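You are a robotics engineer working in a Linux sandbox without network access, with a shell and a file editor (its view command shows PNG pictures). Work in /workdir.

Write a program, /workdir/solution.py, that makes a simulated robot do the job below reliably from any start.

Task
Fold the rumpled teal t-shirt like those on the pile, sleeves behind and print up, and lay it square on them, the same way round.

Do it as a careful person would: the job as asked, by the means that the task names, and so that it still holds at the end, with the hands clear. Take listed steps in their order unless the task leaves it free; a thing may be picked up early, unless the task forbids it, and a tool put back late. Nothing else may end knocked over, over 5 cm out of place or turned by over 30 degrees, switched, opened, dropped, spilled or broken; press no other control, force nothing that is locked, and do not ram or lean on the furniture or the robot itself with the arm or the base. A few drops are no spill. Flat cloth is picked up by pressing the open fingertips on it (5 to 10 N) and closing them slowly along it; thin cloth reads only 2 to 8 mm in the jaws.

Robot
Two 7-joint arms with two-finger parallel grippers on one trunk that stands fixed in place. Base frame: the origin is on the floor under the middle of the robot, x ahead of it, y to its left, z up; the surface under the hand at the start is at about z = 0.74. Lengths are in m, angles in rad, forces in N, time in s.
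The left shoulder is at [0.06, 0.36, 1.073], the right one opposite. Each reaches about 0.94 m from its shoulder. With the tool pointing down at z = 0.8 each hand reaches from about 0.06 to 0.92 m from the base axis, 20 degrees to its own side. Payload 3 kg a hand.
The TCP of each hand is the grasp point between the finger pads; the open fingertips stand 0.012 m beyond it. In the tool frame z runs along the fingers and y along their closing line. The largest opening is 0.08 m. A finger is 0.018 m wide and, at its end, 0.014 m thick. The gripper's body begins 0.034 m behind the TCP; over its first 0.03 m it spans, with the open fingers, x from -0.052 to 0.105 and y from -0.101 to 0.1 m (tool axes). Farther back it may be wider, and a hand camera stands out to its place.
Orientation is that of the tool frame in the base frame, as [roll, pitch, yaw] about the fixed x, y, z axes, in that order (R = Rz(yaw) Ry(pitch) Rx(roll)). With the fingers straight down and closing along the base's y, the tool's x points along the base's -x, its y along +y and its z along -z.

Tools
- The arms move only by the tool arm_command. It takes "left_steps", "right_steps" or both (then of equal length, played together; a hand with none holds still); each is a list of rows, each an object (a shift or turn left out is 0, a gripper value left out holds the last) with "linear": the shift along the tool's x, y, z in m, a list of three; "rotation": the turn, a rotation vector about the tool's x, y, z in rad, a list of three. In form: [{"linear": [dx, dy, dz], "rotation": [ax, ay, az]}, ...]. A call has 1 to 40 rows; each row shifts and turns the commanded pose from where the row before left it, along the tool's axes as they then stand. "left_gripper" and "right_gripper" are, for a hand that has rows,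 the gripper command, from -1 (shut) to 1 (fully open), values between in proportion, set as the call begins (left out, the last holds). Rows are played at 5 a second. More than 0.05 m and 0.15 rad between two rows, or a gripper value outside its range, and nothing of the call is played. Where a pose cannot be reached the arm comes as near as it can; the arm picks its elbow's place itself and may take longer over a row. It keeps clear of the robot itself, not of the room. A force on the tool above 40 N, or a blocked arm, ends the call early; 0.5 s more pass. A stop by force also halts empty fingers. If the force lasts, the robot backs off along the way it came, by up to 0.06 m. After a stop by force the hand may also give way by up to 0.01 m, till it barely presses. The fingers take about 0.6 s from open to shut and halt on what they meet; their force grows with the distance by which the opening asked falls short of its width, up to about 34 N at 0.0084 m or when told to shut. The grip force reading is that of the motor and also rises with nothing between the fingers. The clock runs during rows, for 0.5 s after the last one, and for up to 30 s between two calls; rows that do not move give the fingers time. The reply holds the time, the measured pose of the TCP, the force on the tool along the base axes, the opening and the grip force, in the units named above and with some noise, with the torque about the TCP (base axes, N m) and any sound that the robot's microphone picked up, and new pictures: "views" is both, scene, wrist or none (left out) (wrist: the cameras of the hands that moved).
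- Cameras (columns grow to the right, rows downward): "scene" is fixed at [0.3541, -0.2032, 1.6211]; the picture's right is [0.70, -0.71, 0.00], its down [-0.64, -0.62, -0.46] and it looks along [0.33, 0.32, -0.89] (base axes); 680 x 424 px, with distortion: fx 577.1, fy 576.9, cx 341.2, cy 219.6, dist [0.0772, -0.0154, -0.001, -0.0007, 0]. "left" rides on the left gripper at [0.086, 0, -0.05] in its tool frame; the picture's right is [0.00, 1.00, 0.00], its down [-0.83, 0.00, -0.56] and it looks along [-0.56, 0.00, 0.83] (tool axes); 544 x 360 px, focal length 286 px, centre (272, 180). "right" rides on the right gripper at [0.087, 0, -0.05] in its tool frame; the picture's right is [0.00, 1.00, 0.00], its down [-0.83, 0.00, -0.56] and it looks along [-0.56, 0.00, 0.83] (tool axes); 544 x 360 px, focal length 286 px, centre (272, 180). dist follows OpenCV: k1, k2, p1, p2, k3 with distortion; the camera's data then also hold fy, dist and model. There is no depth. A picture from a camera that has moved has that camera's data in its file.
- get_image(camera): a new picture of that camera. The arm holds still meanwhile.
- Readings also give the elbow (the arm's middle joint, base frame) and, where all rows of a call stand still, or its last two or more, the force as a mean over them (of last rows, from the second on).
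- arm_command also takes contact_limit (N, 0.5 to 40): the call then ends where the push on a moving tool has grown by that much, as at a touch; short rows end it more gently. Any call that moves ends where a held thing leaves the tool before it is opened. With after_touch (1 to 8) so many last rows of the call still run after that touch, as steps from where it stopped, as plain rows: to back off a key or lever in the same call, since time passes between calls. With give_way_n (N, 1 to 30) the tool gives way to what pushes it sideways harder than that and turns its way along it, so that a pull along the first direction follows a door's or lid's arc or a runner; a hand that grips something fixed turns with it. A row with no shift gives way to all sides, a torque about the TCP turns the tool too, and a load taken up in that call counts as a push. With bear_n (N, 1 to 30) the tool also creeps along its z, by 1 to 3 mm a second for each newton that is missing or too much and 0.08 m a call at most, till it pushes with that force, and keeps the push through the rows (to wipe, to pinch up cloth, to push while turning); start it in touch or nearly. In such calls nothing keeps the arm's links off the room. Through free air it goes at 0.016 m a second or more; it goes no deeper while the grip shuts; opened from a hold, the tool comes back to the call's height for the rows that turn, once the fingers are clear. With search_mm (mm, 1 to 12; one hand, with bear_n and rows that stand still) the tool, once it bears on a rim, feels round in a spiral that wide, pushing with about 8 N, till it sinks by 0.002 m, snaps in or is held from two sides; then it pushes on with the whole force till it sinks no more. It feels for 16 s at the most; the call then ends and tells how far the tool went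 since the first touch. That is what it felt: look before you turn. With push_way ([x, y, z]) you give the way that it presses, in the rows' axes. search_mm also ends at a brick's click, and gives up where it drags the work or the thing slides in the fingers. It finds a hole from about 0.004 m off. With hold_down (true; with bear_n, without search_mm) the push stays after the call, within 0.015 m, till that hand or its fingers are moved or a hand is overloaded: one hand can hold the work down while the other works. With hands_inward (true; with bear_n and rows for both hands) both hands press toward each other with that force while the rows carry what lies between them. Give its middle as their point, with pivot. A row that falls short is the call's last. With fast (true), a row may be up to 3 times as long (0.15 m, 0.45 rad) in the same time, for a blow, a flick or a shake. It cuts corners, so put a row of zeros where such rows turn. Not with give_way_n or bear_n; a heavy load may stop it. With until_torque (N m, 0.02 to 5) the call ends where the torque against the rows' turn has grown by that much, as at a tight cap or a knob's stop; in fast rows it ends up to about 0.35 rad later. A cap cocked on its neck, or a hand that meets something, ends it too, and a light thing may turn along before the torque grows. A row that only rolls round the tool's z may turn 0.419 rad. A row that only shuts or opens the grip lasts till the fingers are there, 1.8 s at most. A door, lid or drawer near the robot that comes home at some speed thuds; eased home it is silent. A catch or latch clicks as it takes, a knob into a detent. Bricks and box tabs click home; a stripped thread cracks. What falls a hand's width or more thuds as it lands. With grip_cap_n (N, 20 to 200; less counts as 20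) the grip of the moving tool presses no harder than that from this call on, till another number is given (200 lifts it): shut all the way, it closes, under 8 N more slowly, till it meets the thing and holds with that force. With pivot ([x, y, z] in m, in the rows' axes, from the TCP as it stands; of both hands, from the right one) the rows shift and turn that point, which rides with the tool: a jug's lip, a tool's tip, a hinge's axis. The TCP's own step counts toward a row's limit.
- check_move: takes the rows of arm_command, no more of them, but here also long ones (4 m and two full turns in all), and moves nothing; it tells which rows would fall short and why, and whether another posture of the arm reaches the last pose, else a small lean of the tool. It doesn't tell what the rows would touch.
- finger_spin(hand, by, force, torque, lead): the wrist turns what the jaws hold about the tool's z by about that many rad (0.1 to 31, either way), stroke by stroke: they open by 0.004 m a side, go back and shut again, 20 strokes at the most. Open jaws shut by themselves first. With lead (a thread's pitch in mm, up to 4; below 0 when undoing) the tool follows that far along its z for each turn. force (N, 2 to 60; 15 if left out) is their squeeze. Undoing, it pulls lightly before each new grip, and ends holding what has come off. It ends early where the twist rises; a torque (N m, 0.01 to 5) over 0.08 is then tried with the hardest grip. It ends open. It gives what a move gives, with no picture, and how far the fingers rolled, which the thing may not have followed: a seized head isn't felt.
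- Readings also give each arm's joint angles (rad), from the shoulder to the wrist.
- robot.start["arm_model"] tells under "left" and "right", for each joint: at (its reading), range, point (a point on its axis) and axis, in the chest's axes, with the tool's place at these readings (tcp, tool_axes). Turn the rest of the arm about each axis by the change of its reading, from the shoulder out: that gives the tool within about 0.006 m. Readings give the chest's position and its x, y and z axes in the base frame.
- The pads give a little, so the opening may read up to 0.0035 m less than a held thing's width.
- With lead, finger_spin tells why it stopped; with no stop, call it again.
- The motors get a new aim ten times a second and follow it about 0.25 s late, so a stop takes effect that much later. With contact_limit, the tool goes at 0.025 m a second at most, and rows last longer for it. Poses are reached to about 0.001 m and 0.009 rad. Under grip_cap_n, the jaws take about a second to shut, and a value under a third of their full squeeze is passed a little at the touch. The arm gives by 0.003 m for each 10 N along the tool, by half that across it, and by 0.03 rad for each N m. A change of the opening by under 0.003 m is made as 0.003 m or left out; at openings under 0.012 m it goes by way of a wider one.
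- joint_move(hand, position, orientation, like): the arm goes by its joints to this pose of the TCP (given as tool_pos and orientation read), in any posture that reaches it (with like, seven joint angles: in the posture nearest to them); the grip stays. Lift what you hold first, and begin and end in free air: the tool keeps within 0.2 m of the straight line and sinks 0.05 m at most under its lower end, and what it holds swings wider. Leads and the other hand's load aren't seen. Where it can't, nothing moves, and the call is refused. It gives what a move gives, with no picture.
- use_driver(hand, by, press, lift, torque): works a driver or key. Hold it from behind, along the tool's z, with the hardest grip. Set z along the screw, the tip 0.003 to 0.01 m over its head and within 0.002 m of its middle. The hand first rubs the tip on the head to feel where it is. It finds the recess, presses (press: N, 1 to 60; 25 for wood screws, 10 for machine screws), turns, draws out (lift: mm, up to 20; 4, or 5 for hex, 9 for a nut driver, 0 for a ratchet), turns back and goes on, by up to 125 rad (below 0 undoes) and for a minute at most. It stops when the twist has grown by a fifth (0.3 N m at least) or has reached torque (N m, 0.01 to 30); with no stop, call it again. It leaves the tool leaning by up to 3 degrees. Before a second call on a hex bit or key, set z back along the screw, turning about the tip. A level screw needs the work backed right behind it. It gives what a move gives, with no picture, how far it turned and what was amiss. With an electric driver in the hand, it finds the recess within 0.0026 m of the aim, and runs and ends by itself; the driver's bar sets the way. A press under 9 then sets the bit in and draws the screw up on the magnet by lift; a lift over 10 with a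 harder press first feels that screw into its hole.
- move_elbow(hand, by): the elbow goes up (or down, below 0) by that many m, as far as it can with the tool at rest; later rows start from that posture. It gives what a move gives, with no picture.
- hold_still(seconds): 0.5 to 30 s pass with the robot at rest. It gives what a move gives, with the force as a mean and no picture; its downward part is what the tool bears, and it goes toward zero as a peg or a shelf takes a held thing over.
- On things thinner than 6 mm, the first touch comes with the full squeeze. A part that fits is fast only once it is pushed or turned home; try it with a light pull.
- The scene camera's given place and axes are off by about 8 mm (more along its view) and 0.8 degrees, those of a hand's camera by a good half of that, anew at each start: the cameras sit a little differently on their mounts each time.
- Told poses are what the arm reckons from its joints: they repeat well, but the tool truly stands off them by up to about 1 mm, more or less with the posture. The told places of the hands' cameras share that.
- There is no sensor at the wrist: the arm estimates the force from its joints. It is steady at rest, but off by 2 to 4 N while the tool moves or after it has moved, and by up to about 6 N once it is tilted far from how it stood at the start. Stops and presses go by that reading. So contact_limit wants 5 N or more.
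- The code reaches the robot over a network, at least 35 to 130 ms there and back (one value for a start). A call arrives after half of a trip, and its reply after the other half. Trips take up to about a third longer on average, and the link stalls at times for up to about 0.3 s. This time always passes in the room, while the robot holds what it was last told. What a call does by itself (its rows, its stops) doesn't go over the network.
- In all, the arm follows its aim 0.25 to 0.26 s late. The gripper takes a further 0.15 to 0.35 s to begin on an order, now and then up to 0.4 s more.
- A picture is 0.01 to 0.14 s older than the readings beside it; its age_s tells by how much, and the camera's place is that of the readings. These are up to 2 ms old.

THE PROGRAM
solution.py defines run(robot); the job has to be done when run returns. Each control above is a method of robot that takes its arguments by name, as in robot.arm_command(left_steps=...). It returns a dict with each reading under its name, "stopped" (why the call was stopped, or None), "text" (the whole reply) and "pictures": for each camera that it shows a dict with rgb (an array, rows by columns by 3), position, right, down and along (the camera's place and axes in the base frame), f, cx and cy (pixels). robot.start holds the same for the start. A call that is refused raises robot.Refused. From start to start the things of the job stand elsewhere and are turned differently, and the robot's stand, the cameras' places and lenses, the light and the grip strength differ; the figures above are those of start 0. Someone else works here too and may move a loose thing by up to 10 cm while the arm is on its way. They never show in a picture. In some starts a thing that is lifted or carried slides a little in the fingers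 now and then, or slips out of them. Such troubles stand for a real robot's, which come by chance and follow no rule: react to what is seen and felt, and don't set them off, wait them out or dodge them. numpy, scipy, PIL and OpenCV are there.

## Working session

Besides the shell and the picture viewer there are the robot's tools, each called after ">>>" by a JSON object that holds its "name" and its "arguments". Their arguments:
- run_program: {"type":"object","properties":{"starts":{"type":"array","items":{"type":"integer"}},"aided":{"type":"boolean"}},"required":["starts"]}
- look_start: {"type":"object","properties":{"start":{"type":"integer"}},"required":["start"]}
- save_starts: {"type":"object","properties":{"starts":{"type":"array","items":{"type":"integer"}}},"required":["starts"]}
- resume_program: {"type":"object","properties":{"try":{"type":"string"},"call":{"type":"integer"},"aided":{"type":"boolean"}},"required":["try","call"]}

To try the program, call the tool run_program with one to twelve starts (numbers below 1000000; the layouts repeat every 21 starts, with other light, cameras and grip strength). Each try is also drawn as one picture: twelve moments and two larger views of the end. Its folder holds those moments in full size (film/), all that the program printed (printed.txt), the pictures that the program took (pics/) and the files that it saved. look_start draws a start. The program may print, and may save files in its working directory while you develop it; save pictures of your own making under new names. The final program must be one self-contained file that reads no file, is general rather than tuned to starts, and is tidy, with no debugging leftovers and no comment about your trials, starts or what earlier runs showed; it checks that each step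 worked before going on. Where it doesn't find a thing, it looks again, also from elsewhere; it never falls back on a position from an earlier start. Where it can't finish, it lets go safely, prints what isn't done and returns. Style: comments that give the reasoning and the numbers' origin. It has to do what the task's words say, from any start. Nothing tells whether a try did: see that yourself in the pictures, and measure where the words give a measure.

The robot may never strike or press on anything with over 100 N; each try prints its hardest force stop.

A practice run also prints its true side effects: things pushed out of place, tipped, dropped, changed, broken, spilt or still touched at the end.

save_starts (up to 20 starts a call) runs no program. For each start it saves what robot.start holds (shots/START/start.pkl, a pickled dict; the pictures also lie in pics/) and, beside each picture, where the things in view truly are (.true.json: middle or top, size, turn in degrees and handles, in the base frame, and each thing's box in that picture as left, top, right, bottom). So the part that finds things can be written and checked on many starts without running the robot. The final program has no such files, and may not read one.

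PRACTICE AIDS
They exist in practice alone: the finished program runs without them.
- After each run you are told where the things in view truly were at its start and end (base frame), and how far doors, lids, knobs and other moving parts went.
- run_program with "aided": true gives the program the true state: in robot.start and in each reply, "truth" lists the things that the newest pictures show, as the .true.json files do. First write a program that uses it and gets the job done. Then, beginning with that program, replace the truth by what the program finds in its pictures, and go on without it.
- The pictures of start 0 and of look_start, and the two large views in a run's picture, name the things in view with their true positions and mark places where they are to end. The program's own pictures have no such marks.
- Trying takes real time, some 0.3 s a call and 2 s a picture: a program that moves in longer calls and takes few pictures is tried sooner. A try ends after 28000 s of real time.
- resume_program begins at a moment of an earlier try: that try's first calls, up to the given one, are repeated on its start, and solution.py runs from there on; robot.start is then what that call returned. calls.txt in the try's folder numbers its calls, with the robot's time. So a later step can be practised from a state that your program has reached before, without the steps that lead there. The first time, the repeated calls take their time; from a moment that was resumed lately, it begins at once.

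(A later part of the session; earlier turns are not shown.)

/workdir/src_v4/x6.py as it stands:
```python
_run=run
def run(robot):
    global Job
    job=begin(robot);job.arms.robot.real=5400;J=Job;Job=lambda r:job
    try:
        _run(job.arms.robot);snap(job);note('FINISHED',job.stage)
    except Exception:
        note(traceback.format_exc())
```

```bash
cd /workdir; sed -n 232,318p src/e_job.py; cat src/z_dev.py src/x6.py
```

```text
        self.lay(0.49, 0.34)
        self.arms.release(HANDS)
        self.turns = 0
        return "shaken"

    def shake_again(self, mask):
        """Shake the shirt out from the corner that is most likely to leave a sleeve in the left hand.

        Hanging from a sleeve also frees the other sleeve and sets front and back right on each other."""
        left, right = (tip(MAP[mask], way(a), 0) for a in (0.8, -0.8))
        if is_sleeve(mask, left):
            holder = self.pinch_corner(mask, [0.8], "left")
        elif is_sleeve(mask, right):
            holder = self.pinch_corner(mask, [-0.8], "left")
        elif min(left[0], right[0]) - MAP[mask][:, 0].min() > 0.255:
            # It was laid down by both sleeves, and the whole hem lies far out.
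            holder = self.pinch_corner(mask, [-0.8], "right")
        else:  # the sleeves are hidden; they fall out when it hangs from a shoulder
            holder = self.pinch_corner(mask, [1.2], "left")
        note("again", is_sleeve(mask, left), is_sleeve(mask, right), holder)
        return self.shake_out(holder) if holder else "heap"

    def turn_over(self, mask, neck, tuck):
        """Lift the far side by its shoulder and its hem corner, and lay the shirt down turned over.

        The held sleeve comes to lie on top and the other side falls open. With tuck, the hem corner
        is then folded in."""
        arms = self.arms
        deeper = 0.004 * self.misses
        # The jaws gather 12 mm from either side, so the grip lies that far beyond the fold line.
        grip = np.array([0.408, FOLD_LINE + 0.012])
        top, corner = neck.world(grip - [deeper, 0]), hem_corner(mask, neck)
        side = Frame(corner, angle(top - corner) - np.pi / 2)  # points outwards, with the shoulder to its left
        span = np.linalg.norm(grip - (0.011, 0.143))
        scoop, opening = None, 0.03
        variant = (int(os.getcwd().split('start')[1]) + (self.turns > 2)) % 3
        if self.stage == "shaken":  # the corner is folded to a point, which is taken whole
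            hem, opening = (side.world((0, deeper)), side.heading + INWARDS["right"]), 0.04
        elif variant:
            hem, opening = (side.world((0.001 - deeper, deeper - 0.001)), side.heading - np.pi / 4), 0.055
            span -= 0.008
        else:
            hem, opening = (side.world((0.005 - deeper, 0.002)), side.heading + INWARDS["right"]), 0.04
            scoop = -0.012 * side.along
        note("variant", self.stage, variant)
        arms.pinch({"left": (top, angle(-neck.along - 0.37 * neck.aside)), "right": hem},
                   opening={"left": 0.03, "right": opening}, scoop=scoop)
        # The flap at the hem comes out 25 mm wider than the right hand's way to the fold line.
        self.lay(span, grip[1] + SLEEVE_TIP[1] - 0.014, tuck * (HALF_WIDTH - FOLD_LINE - 0.025), -side.heading, taut=True)
        if tuck:
            self.fold(arms.place("left")[:2], way(0), LOW)
        arms.release(HANDS)
        self.turns += 1
        return "tucked" if tuck else "turned"

    # -- folding

    def fold(self, line, normal, height, arch=0.7):
        """Carry what the hands hold over a line in an arch, to its mirror image."""
        arms = self.arms
        held = {hand: arms.place(hand) for hand in HANDS}
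        out = {hand: (p[:2] - line) @ normal for hand, p in held.items()}
        stages = [{hand: at(p[:2] - normal * out[hand] * (1 - np.cos(a)),
                            p[2] + (height - p[2]) * a / np.pi + arch * abs(out[hand]) * np.sin(a))
                   for hand, p in held.items()} for a in np.linspace(0, np.pi, 8)[1:]]
        arms.carry([arms.turned(stage) for stage in stages], step=0.03)

    def far_side(self, mask, neck):
        """The near fold's frame and the grips at the far sleeve and hem, or None if the shirt lies amiss."""
        near, bulge = near_edge(mask)
        points = MAP[mask]
        sleeve = tip(points[near.local(points)[:, 0] > 0.5 * near.local(points)[:, 0].max()], near.aside,
                     0.016 + 0.005 * self.misses)
        corner = hem_corner(mask, near) + 0.004 * self.misses * (near.along - near.aside)
        collar_out, sleeve_out, corner_out = near.local([neck.world((0.427, 0)), sleeve, corner])[:, 1]
        note("near", bulge, collar_out, sleeve_out, corner_out, np.linalg.norm(sleeve - corner), wrap(neck.heading - near.heading))
        # Lying flat, sleeve and corner are 0.3 m apart; a pleat between them takes 3 cm of that.
        flat = sleeve_out > 0.265 and abs(corner_out - 0.215) < 0.04 and np.linalg.norm(sleeve - corner) > 0.27
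        straight = bulge < 0.015 and abs(collar_out - FOLD_LINE + 0.005) < 0.02 and abs(wrap(neck.heading - near.heading)) < 0.25
        return (near, sleeve, corner) if flat and straight else None

    def fold_far_side(self, near, sleeve, corner):
        """Fold flank and sleeve in, to the pile's width from the near fold."""
        line = angle(sleeve - corner) - np.pi / 2
        for short in np.arange(0, 0.05, 0.01):  # take the sleeve farther in if its tip is out of reach
            wishes = {hand: (at(grip, TABLE), line + INWARDS[hand])
                      for hand, grip in zip(HANDS, (sleeve - short * near.aside, corner))}
import pickle,time,os,sys,traceback
np.set_printoptions(precision=3,suppress=True,linewidth=220)
def note(*a):
    with open('log.txt','a') as f: print(*[round(float(x),4) if isinstance(x,(float,np.floating)) else x for x in a],file=f)
class Tap:
    def __init__(s,r): s.r=r;s.start=r.start;s.n=0;s.Refused=r.Refused;s.truth=None;s.t=0;s.cap=400;s.t0=time.time();s.real=1e9;s.rec=[]
    def __getattr__(s,name):
        def f(**k):
            try: L=getattr(s.r,name)(**k)
            except s.Refused as e: note('REFUSED',name,e);raise
            s.n+=1;note(s.n,'t=%.1f'%L.get('time_s',0),name,*([k['hand'],np.round(k['like'],2),np.array(L[k['hand']+'_joint angles']),np.array(L[k['hand']+'_tool_pos'])-k['position'],L['stopped']] if name=='joint_move' else []));return L
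        return f
    def arm_command(s,**k):
        t=time.time();L=s.r.arm_command(**k);s.n+=1;s.t=L['time_s']
        who=[f.name for f in traceback.extract_stack() if f.name not in('arm_command','command','move','run','<module>','mv','pinch') or f.name=='pinch' and f.lineno<800][-2:]
        note(s.n,'t=%.1f'%L['time_s'],'/'.join(who),*[x for h in HANDS if h+'_steps' in k for x in (h[0].upper(),np.array(L[h+'_tool_pos']),'w%.1f'%(1000*L[h+'_width']),'g%.0f'%L[h+'_finger_force'],'fz%.0f'%L[h+'_wrist_force'][2])],(L['stopped'] or '')[:110],*[x[x.find('(row'):] for x in L['text'].split('\n') if 'out of reach' in x],'r%.0f'%(time.time()-t))
        with open('arms.pkl','ab') as f: pickle.dump((s.n,who,{k:v for k,v in L.items() if k not in('pictures','truth')}),f)
        return L
    def get_image(s,**k):
        L=s.r.get_image(**k);s.n+=1;s.truth=L.get('truth');return L
_pic=Arms.picture
def picture(s,hand):
    p=_pic(s,hand);st=[f.name for f in traceback.extract_stack()]
    name=[n for n in st if n not in('look','picture','<listcomp>','sight_pile')][-1].replace('step',s.job.stage)
    c=s.job.bench+[0.16,0] if s.job.bench is not None else (0.6,0.1)
    if hand=='right' and 'pinch_lowest' not in st and s.pile: c=s.pile.origin
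    s.file='%03d_%s_%s.pkl'%(s.robot.n,name,hand[0]);s.D={'pic':p,'truth':s.robot.truth,'centre':c,'marks':[],'pile':s.pile and (s.pile.origin,s.pile.heading)}
    pickle.dump(s.D,open(s.file,'wb'));return p
Arms.picture=picture
_pinch=Arms.pinch
def pinch(s,wishes,*a,**k):
    if hasattr(s,'D'): s.D['marks']+=[w[0] for w in wishes.values()];pickle.dump(s.D,open(s.file,'wb'))
    try: return _pinch(s,wishes,*a,**k)
    finally: note('   pose',*[s.pose(h)[3:] for h in wishes])
Arms.pinch=pinch
_step=Job.step
def step(s):
    r=s.arms.robot
    if time.time()-r.t0>r.real+{'heap':0,'shaken':0,'turned':300,'tucked':600}.get(s.stage,1500): raise RuntimeError('cap')
    return _step(s)
Job.step=step
def begin(robot):
    job=Job(Tap(robot));job.arms.job=job.arms.robot.job=job;note(os.getcwd());return job
def snap(job):
    r=job.arms.robot;r.get_image(camera='scene')
    for t in r.truth or []:
        if t['name']=='teal t-shirt': note('   truth',np.array(t['own_corners']+[t['neck']]).round(2).tolist())
Job.peek=snap
_run=run
def run(robot):
    global Job
    job=begin(robot);job.arms.robot.real=4300;J=Job;Job=lambda r:job
    try:
        _run(job.arms.robot);snap(job);note('FINISHED',job.stage)
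    except Exception:
        note(traceback.format_exc())
```

```bash
cd /workdir; cat src/c_arm.py src/d_arms.py
```

```text
# ---------------------------------------------------------------- the arms' geometry
#
# A pose is [x, y, z, heading, lean x, lean y]. The heading points from the hand's camera to
# its fingers, and the jaws close across it; the lean tips the fingers that way from straight
# down. The functions here take whole arrays of poses.

def shoulder(hand):
    return np.array([0.06, 0.36 * SIDE[hand], 1.073])


def tool_axes(poses):
    poses = np.asarray(poses, float)
    none = np.zeros(poses.shape[:-1])
    lean = Rotation.from_rotvec(np.stack([poses[..., 5], -poses[..., 4], none], -1))
    spin = Rotation.from_rotvec(np.stack([none, none, poses[..., 3]], -1))
    return (lean * spin).as_matrix() @ np.diag([-1.0, 1.0, -1.0])


def usual(hand, heading):
    """The same heading within the wrist's range, whose middle points 0.8 rad inwards."""
    return wrap(heading + 0.8 * SIDE[hand]) - 0.8 * SIDE[hand]


def dot(a, b):
    return (a * b).sum(-1, keepdims=True)


def overreach(hand, poses):
    """By about how many metres poses are out of reach; negative within it."""
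    poses = np.asarray(poses, float)
    axes = tool_axes(poses)
    # The wrist lies 0.207 m behind the TCP and 0.088 m off the tool's axis (arm model).
    back = shoulder(hand) - (poses[..., :3] - 0.207 * axes[..., 2])
    along = dot(back, axes[..., 2])[..., 0]
    too_far = np.hypot(along, np.sqrt(dot(back, back)[..., 0] - along ** 2) - 0.088) - 0.70
    out = poses[..., :2] - shoulder(hand)[:2]
    radius = np.linalg.norm(out, axis=-1)
    # The last joint turns the heading 1.8 rad outwards and 3.35 rad inwards from straight out.
    outwards = SIDE[hand] * (poses[..., 3] - np.arctan2(out[..., 1], out[..., 0]))
    twisted = 0.1 * np.maximum(outwards - 1.8, -3.35 - outwards)
    # Close to the shoulder the elbow cannot fold enough to point the fingers outwards.
    lean = dot(axes[..., :2, 2], out)[..., 0] / radius
    cramped = 0.2 * (lean - 1.3 * (radius - 0.25) - 1.2 * np.maximum(0, poses[..., 2] - 0.9))
    return np.max([too_far, twisted, cramped], axis=0)


# The lowest corners of the gripper's body and camera, in the tool's axes.
UNDERSIDE = np.array([(x, s * y, -0.034) for x, y in ((0.105, 0.025), (0.03, 0.1), (-0.03, 0.1), (-0.052, 0.04))
                      for s in (1, -1)])


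def in_base(places, axes, points):
    return places[..., None, :3] + np.einsum("...ij,nj->...ni", axes, points)


def tip_height(lean):
    """How far the fingertips (12 mm beyond the TCP, 18 mm wide) reach below the TCP."""
    return 0.012 * np.cos(lean) + 0.009 * np.abs(np.sin(lean))


# Balls that cover gripper, camera and flange: place in the tool's axes, and radius.
HAND_BALLS = np.array([*((0, y, -0.07, 0.036) for y in np.linspace(-0.07, 0.07, 5)), (0.08, 0, -0.06, 0.032),
                       (0, 0, -0.13, 0.055), (0, 0, -0.17, 0.047), (0, 0, -0.21, 0.047), (0, 0, -0.25, 0.045)])
# Balls that cover the forearm, which bends round the wrist on its inner side: distance from
# the wrist towards the elbow and towards that side, and radius.
FOREARM_BALLS = np.array([(0, 0, 0.052), (0, 0.04, 0.052), (0, 0.08, 0.052), (0.05, 0.08, 0.035), (0.1, 0.08, 0.035),
                          (0.15, 0.08, 0.035), (0.21, 0, 0.06), (0.26, 0, 0.06), (0.31, 0, 0.06)])
BALL_RADII = np.r_[HAND_BALLS[:, 3], FOREARM_BALLS[:, 2]].astype("f4")


class Linkage:
    """One arm's joints, from the robot's arm model. Each method takes a whole array of postures."""

    def __init__(self, hand, start):
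        model = start["arm_model"][hand]
        self.side, self.rest, self.range = SIDE[hand], np.array(model["at"]), np.array(model["range"])
        self.points = np.array(model["point"] + [model["tcp"]]) + start["chest position"]
        self.axes, self.tool = np.array(model["axis"]), np.transpose(model["tool_axes"])

    def frames(self, joints):
        """The points on the joints' axes and the TCP, the joints' axes, and the tool's axes."""
        turned = np.tile(np.eye(3), (len(joints), 1, 1))
        points, axes = [np.tile(self.points[0], (len(joints), 1))], []
        for axis, link, change in zip(self.axes, np.diff(self.points, axis=0), (joints - self.rest).T):
            turned = turned @ Rotation.from_rotvec(np.outer(change, axis)).as_matrix()
            axes.append(turned @ axis)
            points.append(points[-1] + turned @ link)
        return np.stack(points, 1), np.stack(axes, 1), turned @ self.tool

    def follow(self, joints, start, goals):
        """The postures after going straight to each goal pose, with the least joint motion, as the arm does."""
        joints = np.tile(joints, (len(goals), 1))
        steps = int(np.abs((goals - start) / [0.06, 0.06, 0.06, 0.3, 0.2, 0.2]).max()) + 1
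        for share in np.minimum(np.arange(1, steps + 3) / steps, 1):
            poses = start + share * (goals - start)
            points, axes, tool = self.frames(joints)
            error = np.c_[poses[:, :3] - points[:, 7], Rotation.from_matrix(tool_axes(poses) @ tool.swapaxes(1, 2)).as_rotvec()]
            effect = np.dstack([np.cross(axes, points[:, 7:] - points[:, :7]), axes])
            joints += (effect @ np.linalg.solve(effect.swapaxes(1, 2) @ effect + 3e-4 * np.eye(6), error[..., None]))[..., 0]
        return joints

    def room(self, joints):
        """How far the joint nearest to its end is from it."""
        return np.minimum(joints - self.range[:, 0], self.range[:, 1] - joints).min(1)

    def balls(self, joints):
        points, axes, tool = self.frames(joints)
        forearm = points[:, 4:5] + self.side * (FOREARM_BALLS[:, :1] * axes[:, 4:5] - FOREARM_BALLS[:, 1:2] * axes[:, 5:6])
        return np.concatenate([in_base(points[:, 7], tool, HAND_BALLS[:, :3]), forearm], 1).astype("f4")


def arm_gaps(left, right):
    """The gap between the arms for each pair out of two arrays of their balls. The robot stops at about 0.01."""
    squares = dot(left, left)[:, :, None] + dot(right, right)[..., 0] - 2 * np.tensordot(left, right, (2, 2))
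    return (np.sqrt(np.abs(squares)) - BALL_RADII[:, None, None] - BALL_RADII).min((1, 3))


# ---------------------------------------------------------------- driving the arms

LEANS = [(0, 0)] + [r * way(a) for r in np.arange(0.15, 1.1, 0.15) for a in np.arange(12) * np.pi / 6]
EITHER_WAY = (0, np.pi)


class Arms:
    """Both arms with their jaws and cameras."""

    def __init__(self, robot):
        self.robot, self.reading = robot, robot.start
        self.links = {hand: Linkage(hand, robot.start) for hand in HANDS}
        self.aim = {}        # commanded places of hands that rest on something
        self.holding = set()
        self.pile = None     # its frame, with the heading towards the collar
        self.edge = 0        # x of the table's near edge
        self.mount_error = {hand: np.zeros(6) for hand in HANDS}

    def place(self, hand):
        return np.array(self.reading[hand + "_tool_pos"], float)

    def axes(self, hand):
        return Rotation.from_euler("xyz", self.reading[hand + "_orientation"]).as_matrix()

    def pose(self, hand):
        axes = self.axes(hand)
        lean = axes[:2, 2] / np.sinc(np.arccos(np.clip(-axes[2, 2], -1, 1)) / np.pi)
        upright = Rotation.from_rotvec([-lean[1], lean[0], 0]).apply(axes[:, 1])
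        return np.r_[self.place(hand), usual(hand, angle(upright) - np.pi / 2), lean]

    def shifted(self, hand, by):
        return self.pose(hand) + np.r_[by, 0, 0, 0]

    def joints(self, hand):
        return np.array(self.reading[hand + "_joint angles"], float)

    def gaps(self, poses):
        """The gap between the arms for each pair out of {hand: array of poses}, reached from where they are."""
        return arm_gaps(*(link.balls(link.follow(self.joints(hand), self.pose(hand), poses[hand]))
                          for hand, link in self.links.items()))

    # -- choosing how to hold the hands

    def options(self, hand, point, heading, swing=0.4, flips=None):
        """The best poses at a point, with headings up to swing from the one wished, their costs and faults.

        With flips, the turns that may be added, they are poses for a pinch: the point is on
        the surface, and the hand leans only so that both fingertips stay level."""
        turns = np.linspace(-swing, swing, 2 * int(np.ceil(swing / 0.2)) + 1)
        if flips:
            rows = [(*(point[:2] - 0.006 * np.sin(lean) * way(h)), point[2] + tip_height(lean) + 0.0005,
                     h, *(lean * way(h)), abs(turn))
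                    for turn, flip, lean in itertools.product(turns, flips, np.arange(-0.6, 0.51, 0.1))
                    for h in [usual(hand, heading + turn + flip)]]
        else:
            rows = [(*point, heading + turn, *lean, abs(turn)) for turn in turns for lean in LEANS]
        poses, turned = np.array(rows)[:, :6], np.array(rows)[:, 6]
        corners = in_base(poses, tool_axes(poses), UNDERSIDE)
        floor = np.where(corners[..., 0] > self.edge - 0.015, TABLE + 0.012, 0)
        if self.pile:
            floor[self.pile.beyond(corners, PILE_SIZE) < 0.025] = PILE_TOP + 0.003
        faults = np.maximum(overreach(hand, poses), 0) + np.maximum((floor - corners[..., 2]).max(1), 0)
        # A centimetre of fault outweighs any lean, turn or twist of the wrist.
        costs = (100 * faults + 0.3 * turned + 0.3 * np.linalg.norm(poses[:, 4:], axis=1)
                 + 0.03 * np.abs(poses[:, 3] + 0.8 * SIDE[hand]))
        best = np.argsort(costs)[:120]
        return poses[best], costs[best], faults[best]

    def reaches(self, wishes, swing=0.4, flips=None):
        """Whether each hand of {hand: (point, heading)} can get there, the other arm apart."""
        return all(self.options(hand, *wish, swing, flips)[2][0] <= 0 for hand, wish in wishes.items())

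    def plan(self, stages, swing=0.4, flips=None):
        """Poses for a list of {hand: (point, heading)}, and by how much the worst falls short.

        The arms' joints are followed along the way, to keep them off their ends and the arms apart."""
        joints, last = {hand: self.joints(hand) for hand in HANDS}, {hand: self.pose(hand) for hand in HANDS}
        path, worst = [], 0
        for wishes in stages:
            poses, costs, faults, postures = {}, {}, {}, {}
            for hand, link in self.links.items():
                if hand not in wishes:
                    poses[hand], costs[hand], faults[hand] = last[hand][None], np.zeros(1), np.zeros(1)
                else:
                    poses[hand], costs[hand], faults[hand] = self.options(hand, *wishes[hand], swing, flips)
                postures[hand] = link.follow(joints[hand], last[hand], poses[hand])
                costs[hand] = (costs[hand] + 4 * np.maximum(0.15 - link.room(postures[hand]), 0)
                               + 0.2 * np.linalg.norm(poses[hand][:, 4:] - last[hand][4:], axis=1) * (not flips))
            gaps = arm_gaps(*(link.balls(postures[hand]) for hand, link in self.links.items()))
            total = 25 * np.maximum(0.05 - gaps, 0) + 100 * np.maximum(0.02 - gaps, 0) + np.add.outer(costs["left"], costs["right"])
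            pair = np.unravel_index(total.argmin(), total.shape)
            for hand, i in zip(HANDS, pair):
                joints[hand], last[hand] = postures[hand][i], poses[hand][i]
                worst = max(worst, faults[hand][i], 0.015 - gaps[pair])
            path.append({hand: last[hand] for hand in wishes})
        return path, worst

    def carry(self, stages, swing=0.4, step=0.045):
        """Move through a list of {hand: (point, heading)}."""
        self.move(self.plan(stages, swing)[0], step)

    def turned(self, points, turn=0):
        """{hand: point} with each hand's present heading plus turn."""
        return {hand: (point, self.pose(hand)[3] + turn) for hand, point in points.items()}

    # -- moving

    def command(self, **arguments):
        self.reading = self.robot.arm_command(**arguments)
        for hand in list(self.holding):
            if self.reading[hand + "_width"] < 0.0007:  # empty jaws read 0, cloth 2 mm or more
                self.holding.discard(hand)
                raise Setback(f"the cloth slipped from the {hand} hand")
        return self.reading["stopped"]

    def move(self, stages, step=0.045, jaws=None, **limits):
        """Go straight from each {hand: pose} to the next. Returns True if a limit ended it.

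        jaws is the opening to set, one for all hands that move or {hand: opening}."""
        hands = [hand for hand in HANDS if any(hand in stage for stage in stages)]
        now = {hand: np.r_[self.aim.pop(hand, self.place(hand)), self.pose(hand)[3:]] for hand in hands}
        axes = {hand: self.axes(hand) for hand in hands}
        rows = {hand: [] for hand in hands}
        for stage in stages:
            change = {hand: stage.get(hand, now[hand]) - now[hand] for hand in hands}
            count = int(max(max(np.linalg.norm(c[:3]) / step, np.linalg.norm(c[3:]) / 0.125)
                            for c in change.values())) + 1
            for hand, _ in itertools.product(hands, range(count)):
                now[hand] = now[hand] + change[hand] / count
                turn = Rotation.from_matrix(axes[hand].T @ tool_axes(now[hand])).as_rotvec()
                turn /= max(1, np.linalg.norm(turn) / 0.148)
                rows[hand].append({"linear": (axes[hand].T @ change[hand][:3] / count).tolist(),
                                   "rotation": turn.tolist()})
                axes[hand] = axes[hand] @ Rotation.from_rotvec(turn).as_matrix()
        for first in range(0, len(rows[hands[0]]), 40):
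            arguments = {hand + "_steps": rows[hand][first:first + 40] for hand in hands}
            if jaws is not None:
                arguments.update({hand + "_gripper": (jaws[hand] if isinstance(jaws, dict) else jaws) / 0.04 - 1
                                  for hand in hands})
            stopped = self.command(**arguments, **limits)
            if stopped and limits:
                return True
            if stopped:
                raise Setback(stopped)
        return False

    def set_elbow(self, hand, outwards=0.0):
        """Swing the elbow straight up, or about that many rad outwards, with the hand in free air.

        Left to themselves the elbows wander, till the forearms meet or a shoulder joint is at its end."""
        like = self.joints(hand)
        bearing = -SIDE[hand] * angle(self.place(hand) - shoulder(hand))
        like[[0, 1, 2, 4]] = np.array([bearing, 0.3, 0, 0]) + outwards * np.array([-1, 0.5, 1.6, -0.8])
        if np.abs(like - self.joints(hand))[[0, 2]].max() > 0.35:
            # If it is refused, the moves that follow are planned for the posture that the arm has.
            with contextlib.suppress(self.robot.Refused):
                self.reading = self.robot.joint_move(hand=hand, position=self.place(hand).tolist(), like=like.tolist(),
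                                                     orientation=list(self.reading[hand + "_orientation"]))

    def set_jaws(self, hands, opening):
        # Rows that barely move, since a row that stands still waits for the slowly closing jaws.
        arguments = {}
        for hand in hands:
            arguments[hand + "_steps"] = [{"linear": [0.0002 * sign, 0, 0]} for sign in (1, -1)]
            arguments[hand + "_gripper"] = opening / 0.04 - 1
        self.command(**arguments)

    def pinch(self, wishes, swing=0.4, opening=0.03, clear=0.07, flips=EITHER_WAY, scoop=None):
        """Press the open fingertips on the cloth at {hand: (point, heading)} and close them."""
        (poses,), fault = self.plan([{hand: (at(p, TABLE) if len(p) == 2 else p, heading)
                                      for hand, (p, heading) in wishes.items()}], swing, flips)
        if fault > 0.012:
            raise Miss("the cloth is out of reach")
        # The steps shrink towards the table, as the arm overshoots a sudden stop. The cloth's
        # own thickness then gives the 5 to 10 N of pressure.
        self.move([{hand: pose + [0, 0, above, 0, 0, 0] for hand, pose in poses.items()}
                   for above in (clear, 0.022, 0.009, 0.003, 0)], jaws=opening)
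        if max(np.linalg.norm(self.place(hand) - pose[:3]) for hand, pose in poses.items()) > 0.025:
            raise Miss("a hand did not get to the cloth")
        self.aim.update({hand: pose[:3] for hand, pose in poses.items()})
        if scoop is not None:
            poses["right"] = poses["right"] + np.r_[scoop, 0, 0, 0, 0]
            self.move([poses], step=0.008, jaws=0.013)
            self.aim.update({hand: pose[:3] for hand, pose in poses.items()})
        self.set_jaws(poses, 0.013)  # gather the cloth first, then squeeze it
        self.set_jaws(poses, 0)
        # Jaws that met a thick bunch halt with under 10 N; shut anew, they press with over 20 N.
        weak = [hand for hand in poses if self.reading[hand + "_finger_force"] < 15]
        if weak:
            self.set_jaws(weak, max(self.reading[hand + "_width"] for hand in weak) + 0.003)
            self.set_jaws(weak, 0)
        caught = {hand for hand in poses if self.reading[hand + "_width"] > 0.001}
        self.holding |= caught
        if caught != set(poses):
            raise Miss("the fingers missed the cloth")

    def stretch(self, direction, by):
        """Move the hands apart along a direction, gently. Returns the pull between them in N."""
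        self.move([{hand: self.shifted(hand, at(SIDE[hand] * by / 2 * direction, 0)) for hand in HANDS}],
                  step=0.005, contact_limit=8)
        return np.subtract(self.reading["right_wrist_force"], self.reading["left_wrist_force"])[:2] @ direction / 2

    def release(self, hands, opening=0.03, rise=0.07):
        hands = list(hands)
        self.holding -= set(hands)
        self.set_jaws(hands, opening)
        self.move([{hand: self.shifted(hand, [0, 0, rise]) for hand in hands}])

    def brush_off(self, direction):
        """Let go at the end of a fold, and brush on over the cloth.

        Its edge is doubled back in the jaws. The rear finger strokes it out, while the hand
        tips so that the front finger clears what lies ahead."""
        self.holding.clear()
        self.set_jaws(HANDS, 0.055)
        self.move([{hand: self.pose(hand) + np.r_[0.05 * direction, up, 0, 0.2 * direction] for hand in HANDS}
                   for up in (0.005, 0.07)], step=0.02)

    # -- cameras

    def raw_picture(self, hand):
        return self.robot.get_image(camera=hand)["pictures"][hand]

    def picture(self, hand):
        return remounted(self.raw_picture(hand), self.mount_error[hand])


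def remounted(picture, error):
    """The picture with its camera shifted and turned by error, given in the camera's axes."""
    axes = np.transpose([picture["right"], picture["down"], picture["along"]])
    right, down, along = (axes @ Rotation.from_rotvec(error[3:]).as_matrix()).T
    return {**picture, "position": picture["position"] + axes @ error[:3],
            "right": right, "down": down, "along": along}


def camera_pose(target, heading, lean, distance, off_centre=(0, 0)):
    """The pose from which a hand's camera sees the target that far off its axis (tangents)."""
    pose = np.r_[0, 0, 0, heading, lean * way(heading)]
    right, down = off_centre
    ray = unit([-0.56 - 0.83 * down, right, 0.83 - 0.56 * down])  # the camera's axes in the tool's
    pose[:3] = target - tool_axes(pose) @ ([0.086, 0, -0.05] + distance * ray)
    return pose


def parked(hand):
    return np.array([0.42, 0.56 * SIDE[hand], 1.06, -0.5 * SIDE[hand], 0, 0])
```

```bash
cd /workdir; cat src/b_vision.py; cat lg.sh
```

```text
# ---------------------------------------------------------------- pictures

# Pictures are redrawn as maps of the table: rows run towards the robot, columns to its right.
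CELL = 0.002
MAP_CORNER = np.array([1.2, 0.95])
MAP = MAP_CORNER - CELL * np.stack(np.mgrid[:550, :900], -1)


def project(picture, points):
    """Pixels of points in a hand camera's picture."""
    d = np.asarray(points, float) - picture["position"]
    depth = np.maximum(d @ picture["along"], 1e-3)
    return np.stack([picture["cx"] + picture["f"] * (d @ picture["right"]) / depth,
                     picture["cy"] + picture["f"] * (d @ picture["down"]) / depth], -1)


def redraw(picture, z):
    """The picture as a map of the level z, black where the camera does not look."""
    pixels = project(picture, np.dstack([MAP, np.full(MAP.shape[:2], z)])).astype("f4")
    return cv2.remap(picture["rgb"].astype("f4"), pixels[..., 0], pixels[..., 1], cv2.INTER_LINEAR)


def teal(image):
    """Green against red is 0.3 on the cloth, and 0 or less on table, floor and robot."""
    red, green, _ = cv2.split(cv2.GaussianBlur(image, (0, 0), 0.8))
    return (green - red) / (green + red + 12) > 0.09


def area(mask):
    return mask.sum() * CELL ** 2


def regions(mask, least):
    """The connected parts of a mask of at least that area (m²), largest first."""
    labels, count = ndimage.label(mask)
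    areas = np.bincount(labels.ravel(), minlength=count + 1)[1:] * CELL ** 2
    return [labels == i + 1 for i in np.argsort(-areas) if areas[i] >= least]


def cloth_and_print(image):
    """Masks of all cloth, and of what it encloses that is brighter than itself."""
    plain = ndimage.binary_opening(teal(image))
    cloth = ndimage.binary_fill_holes(plain)
    red = image[..., 0]
    return cloth, cloth & ~plain & (red > 1.5 * np.median(red[plain]) if plain.any() else False)


def edge_distance(mask):
    """A function for the distance of points from the mask's edge, negative inside."""
    field = CELL * (cv2.distanceTransform((~mask).astype("u1"), cv2.DIST_L2, 5)
                    - cv2.distanceTransform(mask.astype("u1"), cv2.DIST_L2, 5))
    return lambda points: ndimage.map_coordinates(
        field, np.moveaxis((MAP_CORNER - points) / CELL, -1, 0), order=1, mode="nearest")


def rim(mask):
    """The points along the outline of a mask, in order."""
    contours, _ = cv2.findContours(mask.astype("u1"), cv2.RETR_EXTERNAL, cv2.CHAIN_APPROX_NONE)
    column, row = max(contours, key=len)[:, 0].T
    return MAP[row, column]


def trace(corners, step=0.008):
    """Points along a line through these corners."""
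    corners = np.asarray(corners, float)
    run = np.r_[0, np.cumsum(np.linalg.norm(np.diff(corners, axis=0), axis=1))]
    marks = np.linspace(0, run[-1], int(run[-1] / step) + 1)
    return np.stack([np.interp(marks, run, c) for c in corners.T], -1)


def settle(distance, outline, frame):
    """Shift and turn a frame till an outline given in it lies on the mask's edge.

    Returns the new frame and the outline's distances from the edge."""
    middle = outline.mean(0)

    def moved(x):
        turned = Frame((0, 0), frame.heading + x[2], frame.mirror)
        return Frame(frame.world(middle) + x[:2] - turned.world(middle), turned.heading, frame.mirror)

    # Misfits over 3 mm count for less and less, so a hidden stretch does not pull.
    fit = least_squares(lambda x: np.r_[distance(moved(x).world(outline)), 0.05 * x[:2], 0.01 * x[2]],
                        np.zeros(3), loss="cauchy", f_scale=0.003, x_scale=[1, 1, 8])
    return moved(fit.x), fit.fun[:-3]


# The outline of a folded shirt, from its middle towards the collar and to its side: the
# shoulders slope, the collar's corners stand highest. Its print lies 45 mm below the middle.
FOLDED = trace([(0.097, 0), (0.106, 0.048), (0.088, 0.086), (-0.1, 0.084), (-0.106, 0.07),
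                (-0.106, -0.07), (-0.1, -0.084), (0.088, -0.086), (0.106, -0.048), (0.097, 0)])
PRINT_BELOW = 0.045


def print_marks(image):
    """The middles of all prints in a map, each weighted by its brightness."""
    _, ink = cloth_and_print(image)
    marks = []
    for patch in regions(ndimage.binary_dilation(ink, iterations=5), 0.003):
        red = image[..., 0][patch]
        weight = np.maximum(red - np.percentile(red, 25) * 1.25, 0)
        marks.append(weight @ MAP[patch] / weight.sum())
    return marks


def find_folded(picture, z):
    """Frames of all folded shirts that show their print, the best fitting first."""
    image = redraw(picture, z)
    distance = edge_distance(cloth_and_print(image)[0])
    found = []
    for mark in print_marks(image):
        guesses = [Frame(mark + PRINT_BELOW * way(a), a) for a in np.arange(0, 2 * np.pi, 0.05)]
        guess = min(guesses, key=lambda f: np.minimum(np.abs(distance(f.world(FOLDED))), 0.02).mean())
        frame, gaps = settle(distance, FOLDED, guess)
        if np.mean(np.abs(gaps) < 0.008) > 0.6 and gaps.max() < 0.02:
            found.append((np.abs(gaps).mean(), frame))
    return [frame for _, frame in sorted(found, key=lambda f: f[0])]


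# Half the flat shirt's outline, measured in pictures: from the middle of the hem towards
# the collar, and towards one side.
LENGTH, HALF_WIDTH = 0.44, 0.154
COLLAR_CORNER, SLEEVE_TIP = np.array([LENGTH, 0.048]), np.array([0.335, 0.25])
NECK = trace([(0.433, -0.035), (0.427, -0.017), (0.427, 0.017), COLLAR_CORNER, (0.431, 0.062), (0.408, 0.125)], 0.005)
FLANK = trace([(0.397, 0.155), SLEEVE_TIP, (0.258, 0.198), (0.272, 0.16), (0, HALF_WIDTH)])


def find_neck(mask):
    """Where the flat shirt's collar and far shoulder best fit the mask's edge. Returns frame and misfit."""
    distance, places = edge_distance(mask), rim(mask)[::2, None]

    def misfit(frame, shifts=0):
        # Other cloth may hide an edge, but no edge can lie on the bare table.
        gaps = [distance(shifts + frame.world(part[::2])) for part in (NECK, FLANK)]
        neck, flank = (np.where(gap > 0, gap, np.minimum(-gap, 0.012)).mean(-1) for gap in gaps)
        return neck + 0.15 * flank  # sleeve and flank swing about, so they count for less

    fits = []
    for mirror, turn in itertools.product((1, -1), np.arange(-1.2, 1.2, 0.1)):
        turned = Frame((0, 0), turn - mirror * np.pi / 2, mirror)
        shifts = places - turned.world(COLLAR_CORNER)
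        fits.append(settle(distance, NECK, Frame(shifts[misfit(turned, shifts).argmin(), 0], turned.heading, mirror))[0])
    frame = min(fits, key=misfit)
    return frame, misfit(frame)


def is_sleeve(mask, corner):
    """Whether the outline has a dent, the armpit, close to a corner. Beside hem corners it is straight within 8 mm."""
    hull = cv2.convexHull(MAP[mask & (np.linalg.norm(MAP - corner, axis=-1) < 0.13)].astype("f4"))[:, 0]
    return edge_distance(mask)(trace([*hull, hull[0]])).max() > 0.0085


def tip(points, direction, inset=0.016):
    """Where to pinch the corner of the cloth that stands out farthest in a direction."""
    reach = points @ direction
    end = points[reach > reach.max() - 0.004]
    end = end[np.linalg.norm(end - end.mean(0), axis=1).argmin()]
    near = points[np.linalg.norm(points - end, axis=1) < 0.04]
    return end + inset * unit(near.mean(0) - end)


def hem_corner(mask, neck):
    """Where to pinch the hem corner on the side of that shoulder."""
    return tip(MAP[mask], unit(neck.aside - 1.2 * neck.along))


def near_edge(mask):
    """A frame along the mask's near edge, from right to left, and how far that edge bulges."""
    columns = np.flatnonzero(mask.any(0))[35:-25]  # without the sloping shoulder and the hem
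    x, y = MAP[len(mask) - 1 - mask[::-1, columns].argmax(0), columns].T
    line = np.polyfit(y, x, 1)
    start = y.min() - 25 * CELL
    return Frame((np.polyval(line, start), start), angle((line[0], 1)), -1), np.abs(np.polyval(line, y) - x).max()


def rectangle(mask):
    """Frame, size and filled share of the rectangle round a mask; the frame points about to the right."""
    outline = rim(mask)
    turned = min((Frame((0, 0), turn - np.pi / 2) for turn in np.arange(-0.5, 0.5, 0.01)),
                 key=lambda frame: np.ptp(frame.local(outline), axis=0).prod())
    local = turned.local(outline)
    size = np.ptp(local, axis=0) + CELL
    middle = turned.world((local.min(0) + local.max(0)) / 2)
    return Frame(middle, turned.heading), size, area(mask) / size.prod()


def end_corners(mask, frame, inset):
    """Where the hands pinch the two corners of the end that the frame points at."""
    along, aside = frame.local(MAP[mask]).T
    grips = {}
    for hand, side in SIDE.items():
        out = (side * aside[along > along.max() - 0.04]).max() - 0.016
        grips[hand] = frame.world((along[np.abs(side * aside - out) < 0.008].max() - inset, side * out))
    return grips


#!/bin/bash
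# lg.sh RUN starts... : compact summary
r=$1; shift
for s in "$@"; do echo "=== $s: $(sed '/^Traceback/,$d' runs/${r}_start$s/log.txt | grep -v "t=\|pose\|^cal\|^span\|^/work\|^fit\|^edge" | cut -c1-110 | sed 's/STAGE />/;s/SETBACK/!!/' | tr '\n' '|') $(tail -n 2 runs/${r}_start$s/log.txt | tr '\n' ' ' | cut -c1-100)"; done
```

```bash
cd /workdir; ./lg.sh 022 20 21 24 25 26 28 30 32 33 34 36 37 | sed 's/   truth[^|]*|//g'; grep -h "force\b\|Force\|blocked" runs/022_start*/log.txt | grep "t=" | cut -c1-260
```

```text
=== 20: >shaken|again True True left|>shaken|again True False left|>shaken|again False False right|>shaken|variant shaken 2|>turned|variant turned 2|>turned|variant turned 2|>tucked|near 0.0057 0.0952 0.3062 0.1942 0.3047 -0.1328|>strip|strip [0.447 0.161] 0.8781|>packet|packet [0.224 0.164] 0.834|!! packet the halves did not fold square|>heap|!! heap the fingers missed the shirt's trailing end|>heap| RuntimeError: cap  
=== 21: >shaken|again True False left|>shaken|again True False left|>shaken|again False False right|>shaken|variant shaken 0|>turned|variant turned 0|>tucked|near 0.006 0.0839 0.3071 0.2264 0.3072 -0.0361|>strip|strip [0.43  0.169] 0.8813|>packet|packet [0.214 0.181] 0.8601|push right [-1.69  0.    0.  ] [0.   0.12] False [0.1, -0.8, -0.8]|pile True [0.    0.003] -0.0609|>stacked|neat [0.021 0.029] 0.0207 [0.006 0.016] 0.0039|>done|push right [ 1.452 -0.059 -0.496] [ 0.   -0.12] True [1.5, 1.4, 0.2]|pile True [-0.016  0.022] -0.2846|push right [ 1.386 -0.092 -0.492] [ 0.016 -0.022] False [-0.4, 0.5, -0.1]|pile True [-0.027 -0.004] -0.2448|push left [-3.286  0.495 -0.072] [0.027 0.004] False [-2.0, 0.7, 2.0]|pile True [0.004 0.   ] -0.1622|neat [0.025 0.029] 0.0205 [0.014 0.016] 0.0038|FINISHED done|    truth [[0.78, -0.3, 0.78], [0.72, -0.44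, 0.78], [0.7, -0.3, 0.81], [0.69, -0.4, 0.79], [0.79, -0.
=== 24: >shaken|again True False left|>shaken|variant shaken 0|>turned|variant turned 0|>tucked|near 0.0031 0.0873 0.2962 0.223 0.2732 -0.0943|>strip|strip [0.441 0.165] 0.9059|>packet|packet [0.214 0.173] 0.8745|push right [-1.656  0.     0.   ] [0.   0.02] False [1.5, -3.1, -0.3]|pile True [-0.001  0.003] -0.0404|>stacked|neat [0.005 0.011] 0.0096 [-0.005  0.003] 0.0037|>done|push right [ 1.486 -0.043 -0.498] [ 0.001 -0.022] False [0.0, 2.6, 1.9]|pile True [-0.009 -0.006] -0.0382|neat [0.006 0.012] 0.011 [-0.001  0.005] 0.0037|FINISHED done|    truth [[0.58, -0.22, 0.79], [0.58, -0.32, 0.78], [0.56, -0.22, 0.81], [0.52, -0.31, 0.79], [0.62,
=== 25: push right [ 1.826  0.    -0.   ] [ 0.    -0.271] False [0.0, -0.6, 1.6]|pile True [0.028 0.004] 0.2499|>heap|>shaken|again False False None|>heap|>shaken|again True True left|>shaken|again True False left|>shaken|again True True left|>shaken|again True False left|>shaken|again False False left|>shaken| RuntimeError: cap  
=== 26: >shaken|variant shaken 2|>turned|variant turned 2|>tucked|near 0.0035 0.0858 0.3018 0.2136 0.2959 -0.0669|>strip|strip [0.434 0.166] 0.9218|>packet|packet [0.214 0.17 ] 0.9165|push right [1.439 0.    0.   ] [0.  0.1] False [-0.7, -4.3, -0.9]|pile True [0.001 0.002] -0.0704|>stacked|neat [0.028 0.028] 0.0279 [ 0.015 -0.025] 0.0039|>done|push right [ 1.439 -0.066 -0.496] [-0.002 -0.101] False [0.2, 4.3, 3.0]|pile False [-0.01   0.002] -0.1317|neat [0.027 0.028] 0.0322 [ 0.012 -0.03 ] 0.0039|FINISHED done|    truth [[0.78, -0.22, 0.78], [0.72, -0.38, 0.79], [0.7, -0.27, 0.81], [0.65, -0.36, 0.8], [0.77, -
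=== 28: >shaken|variant shaken 1|>turned|variant turned 1|>tucked|near 0.0064 0.0903 0.3053 0.2082 0.2985 -0.0832|>strip|strip [0.442 0.163] 0.9071|>packet|packet [0.219 0.172] 0.8534|push right [1.056 0.    0.   ] [0.   0.16] False [0.4, -0.1, -2.9]|pile True [ 0.025 -0.013] -0.4832|>heap|push right [ 1.056 -0.    -0.   ] [ 0.    -0.065] False [0.3, 1.5, -0.9]|pile True [-0.015  0.008] -0.5584|>heap|>shaken|again True True left|>shaken|again True True left|>shaken|again True True left|>shaken| RuntimeError: cap  
=== 30: >shaken|variant shaken 0|>tucked|near 0.0098 0.0712 0.3025 0.1961 0.3084 0.0093|>strip|strip [0.425 0.18 ] 0.8862|>packet|packet [0.211 0.196] 0.8566|push right [-1.476 -0.     0.   ] [-0.008  0.08 ] False [1.1, -2.4, 0.9]|pile True [-0.003  0.002] 0.1452|>stacked|neat [0.009 0.019] 0.0151 [ 0.   -0.02] 0.0041|>done|push right [ 1.666  0.047 -0.498] [ 0.011 -0.079] True [1.4, -0.8, 0.8]|pile False [-0.005  0.012] 0.0948|neat [0.01  0.019] 0.0231 [-0.003 -0.026] 0.0042|FINISHED done|    truth [[0.74, -0.24, 0.79], [0.74, -0.4, 0.78], [0.67, -0.31, 0.81], [0.68, -0.37, 0.81], [0.77, 
=== 32: >shaken|again True True left|>shaken|again True True left|>shaken|variant shaken 2|>turned|variant turned 2|>tucked|near 0.0062 0.062 0.2898 0.2016 0.3041 -0.0321|>strip|strip [0.437 0.177] 0.8934|>packet|packet [0.217 0.179] 0.9154|push right [1.143 0.    0.   ] [0.   0.12] False [1.0, 0.3, 2.6]|pile True [ 0.013 -0.001] -0.3948|>stacked|neat [0.019 0.051] 0.0357 [ 0.012 -0.013] 0.0034|>heap|push right [ 1.143 -0.    -0.   ] [ 0.   -0.06] False [-0.2, 1.1, 2.1]|pile True [-0.02  0.01] -0.4857|>heap|>shaken| RuntimeError: cap  
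=== 33: >shaken|again True False left|>shaken|variant shaken 0|>turned|variant turned 0|>tucked|near 0.002 0.087 0.2997 0.2245 0.2925 -0.1464|>strip|strip [0.443 0.17 ] 0.9117|>packet|packet [0.221 0.178] 0.8688|>stacked|neat [0.005 0.012] 0.0143 [-0.008  0.004] 0.0036|>done|FINISHED done|    truth [[0.64, -0.27, 0.78], [0.63, -0.41, 0.78], [0.57, -0.3, 0.81], [0.54, -0.4, 0.79], [0.64, -
=== 34: >shaken|again True True left|>shaken|again False False right|>shaken|again True True left|>shaken|again False True left|>shaken|again False True left|>shaken|again False True left|>shaken| RuntimeError: cap  
=== 36: >heap|push right [ 1.217 -0.    -0.   ] [ 0.    -0.025] False [-0.5, 0.4, 1.2]|pile True [-0.006 -0.005] -0.3551|>heap|>shaken|again True False left|>shaken|again True False left|>shaken|again True True left|>shaken|again True True left|>shaken|variant shaken 0|>turned|again True True left|>shaken|variant shaken 0|>turned|again True False left|>shaken| RuntimeError: cap  
=== 37: >shaken|again False False right|>shaken|variant shaken 1|>tucked|near 0.0061 0.0799 0.3005 0.1539 0.2926 -0.042|variant tucked 1|>turned|variant turned 1|>tucked|near 0.0042 0.0781 0.287 0.1952 0.2987 -0.0546|>strip|strip [0.446 0.173] 0.8888|>packet|packet [0.22  0.182] 0.8908|push right [-1.589  0.     0.   ] [0.   0.24] False [0.3, 1.3, -0.8]|pile True [-0.003  0.002] 0.0331|>stacked|neat [0.014 0.024] 0.0136 [0.01  0.002] 0.0039|>done|push right [ 1.553 -0.009 -0.5  ] [ 0.003 -0.242] True [0.2, 3.2, -1.2]|pile True [-0.006  0.141] 0.0662|push right [ 1.553 -0.009 -0.5  ] [ 0.006 -0.141] True [0.4, 1.4, -1.1]|pile True [-0.011  0.055] 0.0067|push right [ 1.553 -0.009 -0.5  ] [ 0.011 -0.055] True [0.6, 2.4, 0.1]|pile True [-0.011  0.007] 0.0089|neat [0.011 0.021] 0.0216 [ 0.008 -0.002] 0.004|FINISHED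 done|    truth [[0.79, -0.35, 0.79], [0.78, -0.49, 0.79], [0.72, -0.38, 0.8], [0.69, -0.43, 0.8], [0.8, -0
54 t=116.1 lay/stretch L [0.902 0.351 1.129] w3.6 g27 fz-1 R [ 0.903 -0.125  1.129] w5.8 g27 fz-1 stopped in row 14 (left hand): the force on the tool changed by as much as was asked; the commanded pose now l r32
76 t=176.0 lay/stretch L [0.904 0.338 1.13 ] w3.6 g23 fz-2 R [ 0.902 -0.11   1.131] w5.3 g27 fz-3 stopped in row 12 (left hand): the force on the tool changed by as much as was asked; the commanded pose now l r23
95 t=228.4 lay/stretch L [0.903 0.343 1.129] w4.3 g28 fz-2 R [ 0.901 -0.119  1.131] w4.4 g27 fz-1 stopped in row 12 (right hand): the force on the tool changed by as much as was asked; the commanded pose now  r33
148 t=372.3 lay/stretch L [0.896 0.297 1.122] w2.9 g16 fz-2 R [ 0.895 -0.074  1.124] w5.4 g21 fz1 stopped in row 6 (left hand): the force on the tool changed by as much as was asked; the commanded pose now li r18
53 t=119.8 lay/stretch L [0.855 0.365 1.13 ] w3.1 g44 fz0 R [ 0.852 -0.089  1.129] w3.7 g44 fz0 stopped in row 15 (left hand): the force on the tool changed by as much as was asked; the commanded pose now l r41
75 t=180.0 lay/stretch L [0.853 0.354 1.131] w7.5 g21 fz1 R [ 0.851 -0.071  1.131] w3.7 g39 fz0 stopped in row 13 (left hand): the force on the tool changed by as much as was asked; the commanded pose now l r59
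94 t=231.9 lay/stretch L [0.853 0.38  1.13 ] w4.1 g44 fz1 R [ 0.85  -0.096  1.132] w3.7 g44 fz-0 stopped in row 11 (left hand): the force on the tool changed by as much as was asked; the commanded pose now l r51
127 t=315.4 pinch/set_jaws L [0.672 0.204 0.755] w10.5 g1 fz4 R [ 0.441 -0.089  0.752] w12.6 g0 fz-0 stopped in row 1 (right hand): the force on the tool passed its limit at 40 N (the readings are from after the r12
148 t=361.9 lay/stretch L [0.842 0.263 1.121] w2.7 g43 fz1 R [ 0.802 -0.069  1.123] w3.4 g44 fz-0 stopped in row 9 (left hand): the force on the tool changed by as much as was asked; the commanded pose now li r18
207 t=512.8 slide_pile/push_pile R [ 0.67  -0.184  0.762] w79.9 g0 fz0 stopped in row 24 (right hand): the force on the tool changed by as much as was asked; the commanded pose now  r50
55 t=123.0 lay/stretch L [0.821 0.37  1.129] w7.4 g15 fz0 R [ 0.82  -0.095  1.13 ] w3.8 g28 fz-2 stopped in row 13 (left hand): the force on the tool changed by as much as was asked; the commanded pose now l r29
66 t=158.4 lay/stretch L [0.824 0.378 1.129] w6.2 g16 fz-0 R [ 0.818 -0.099  1.13 ] w4.2 g26 fz-1 stopped in row 13 (right hand): the force on the tool changed by as much as was asked; the commanded pose now  r30
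99 t=239.0 lay/stretch L [0.822 0.364 1.129] w3.8 g26 fz0 R [ 0.819 -0.087  1.13 ] w3.6 g26 fz-3 stopped in row 13 (left hand): the force on the tool changed by as much as was asked; the commanded pose now l r33
121 t=303.3 lay/stretch L [0.82  0.355 1.129] w4.6 g26 fz-0 R [ 0.82 -0.07  1.13] w7.2 g20 fz-2 stopped in row 12 (right hand): the force on the tool changed by as much as was asked; the commanded pose now  r47
66 t=136.7 pinch/set_jaws L [0.591 0.215 0.755] w11.8 g0 fz2 R [ 0.436 -0.092  0.752] w35.4 g3 fz-0 stopped in row 1 (right hand): the force on the tool passed its limit at 40 N (the readings are from after the r8
138 t=316.7 stack/carry L [0.55  0.291 1.01 ] w6.0 g22 fz-1 R [0.405 0.313 1.006] w6.4 g16 fz-2 stopped in row 11 (left hand): the arm was blocked (arm near the other arm); the commanded pose is now the mea r85
182 t=428.9 lay/stretch L [0.819 0.375 1.131] w3.1 g36 fz-1 R [ 0.818 -0.094  1.131] w4.2 g36 fz-0 stopped in row 11 (right hand): the force on the tool changed by as much as was asked; the commanded pose now  r23
206 t=498.9 lay/stretch L [0.82  0.359 1.13 ] w3.9 g32 fz-0 R [ 0.819 -0.078  1.131] w4.6 g23 fz-2 stopped in row 9 (right hand): the force on the tool changed by as much as was asked; the commanded pose now l r19
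249 t=617.6 lay/stretch L [0.821 0.376 1.131] w3.9 g33 fz-3 R [ 0.82  -0.092  1.13 ] w4.2 g36 fz-2 stopped in row 11 (left hand): the force on the tool changed by as much as was asked; the commanded pose now l r17
132 t=323.8 slide_pile/push_pile R [ 0.66  -0.221  0.762] w79.7 g0 fz1 stopped in row 21 (right hand): the force on the tool changed by as much as was asked; the commanded pose now  r91
233 t=582.4 lay/stretch L [0.821 0.352 1.129] w3.6 g29 fz-1 R [ 0.819 -0.074  1.13 ] w2.8 g29 fz0 stopped in row 11 (left hand): the force on the tool changed by as much as was asked; the commanded pose now l r15
54 t=114.0 lay/stretch L [0.821 0.376 1.129] w4.4 g17 fz-1 R [ 0.819 -0.098  1.132] w3.9 g27 fz0 stopped in row 14 (right hand): the force on the tool changed by as much as was asked; the commanded pose now  r33
73 t=187.5 lay/stretch L [0.82 0.36 1.13] w4.0 g43 fz0 R [ 0.821 -0.08   1.131] w7.0 g22 fz3 stopped in row 9 (right hand): the force on the tool changed by as much as was asked; the commanded pose now l r31
118 t=312.4 lay/stretch L [0.82  0.354 1.129] w3.8 g37 fz1 R [ 0.823 -0.066  1.137] w7.2 g28 fz3 stopped in row 9 (left hand): the force on the tool changed by as much as was asked; the commanded pose now li r41
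137 t=362.1 lay/stretch L [0.82  0.352 1.13 ] w4.6 g43 fz0 R [ 0.818 -0.07   1.13 ] w4.9 g43 fz0 stopped in row 15 (right hand): the force on the tool changed by as much as was asked; the commanded pose now  r41
104 t=233.5 lay/stretch L [0.819 0.367 1.131] w5.3 g18 fz-2 R [ 0.82  -0.085  1.132] w4.6 g26 fz-2 stopped in row 11 (left hand): the force on the tool changed by as much as was asked; the commanded pose now l r28
127 t=300.7 lay/stretch L [0.821 0.354 1.13 ] w4.2 g17 fz-2 R [ 0.82  -0.072  1.132] w4.6 g26 fz-0 stopped in row 12 (left hand): the force on the tool changed by as much as was asked; the commanded pose now l r45
222 t=556.5 lay/stretch L [0.814 0.329 1.123] w2.7 g22 fz0 R [ 0.814 -0.051  1.121] w4.2 g26 fz-0 stopped in row 9 (left hand): the force on the tool changed by as much as was asked; the commanded pose now li r17
52 t=109.0 lay/stretch L [0.908 0.327 1.133] w4.6 g30 fz-1 R [ 0.907 -0.113  1.129] w3.5 g30 fz-2 stopped in row 11 (left hand): the force on the tool changed by as much as was asked; the commanded pose now l r27
83 t=185.7 pinch/set_jaws L [0.743 0.155 0.755] w7.4 g0 fz2 R [ 0.516 -0.13   0.752] w8.3 g0 fz0 stopped in row 1 (right hand): the force on the tool passed its limit at 40 N (the readings are from after the r11
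178 t=432.2 slide_pile/push_pile R [ 0.706 -0.167  0.761] w79.7 g0 fz-1 stopped in row 27 (right hand): the force on the tool changed by as much as was asked; the commanded pose now  r65
183 t=446.7 slide_pile/push_pile R [ 0.703 -0.252  0.761] w79.7 g0 fz-1 stopped in row 24 (right hand): the force on the tool changed by as much as was asked; the commanded pose now  r65
188 t=460.0 slide_pile/push_pile R [ 0.698 -0.298  0.762] w79.7 g0 fz0 stopped in row 17 (right hand): the force on the tool changed by as much as was asked; the commanded pose now  r38
```

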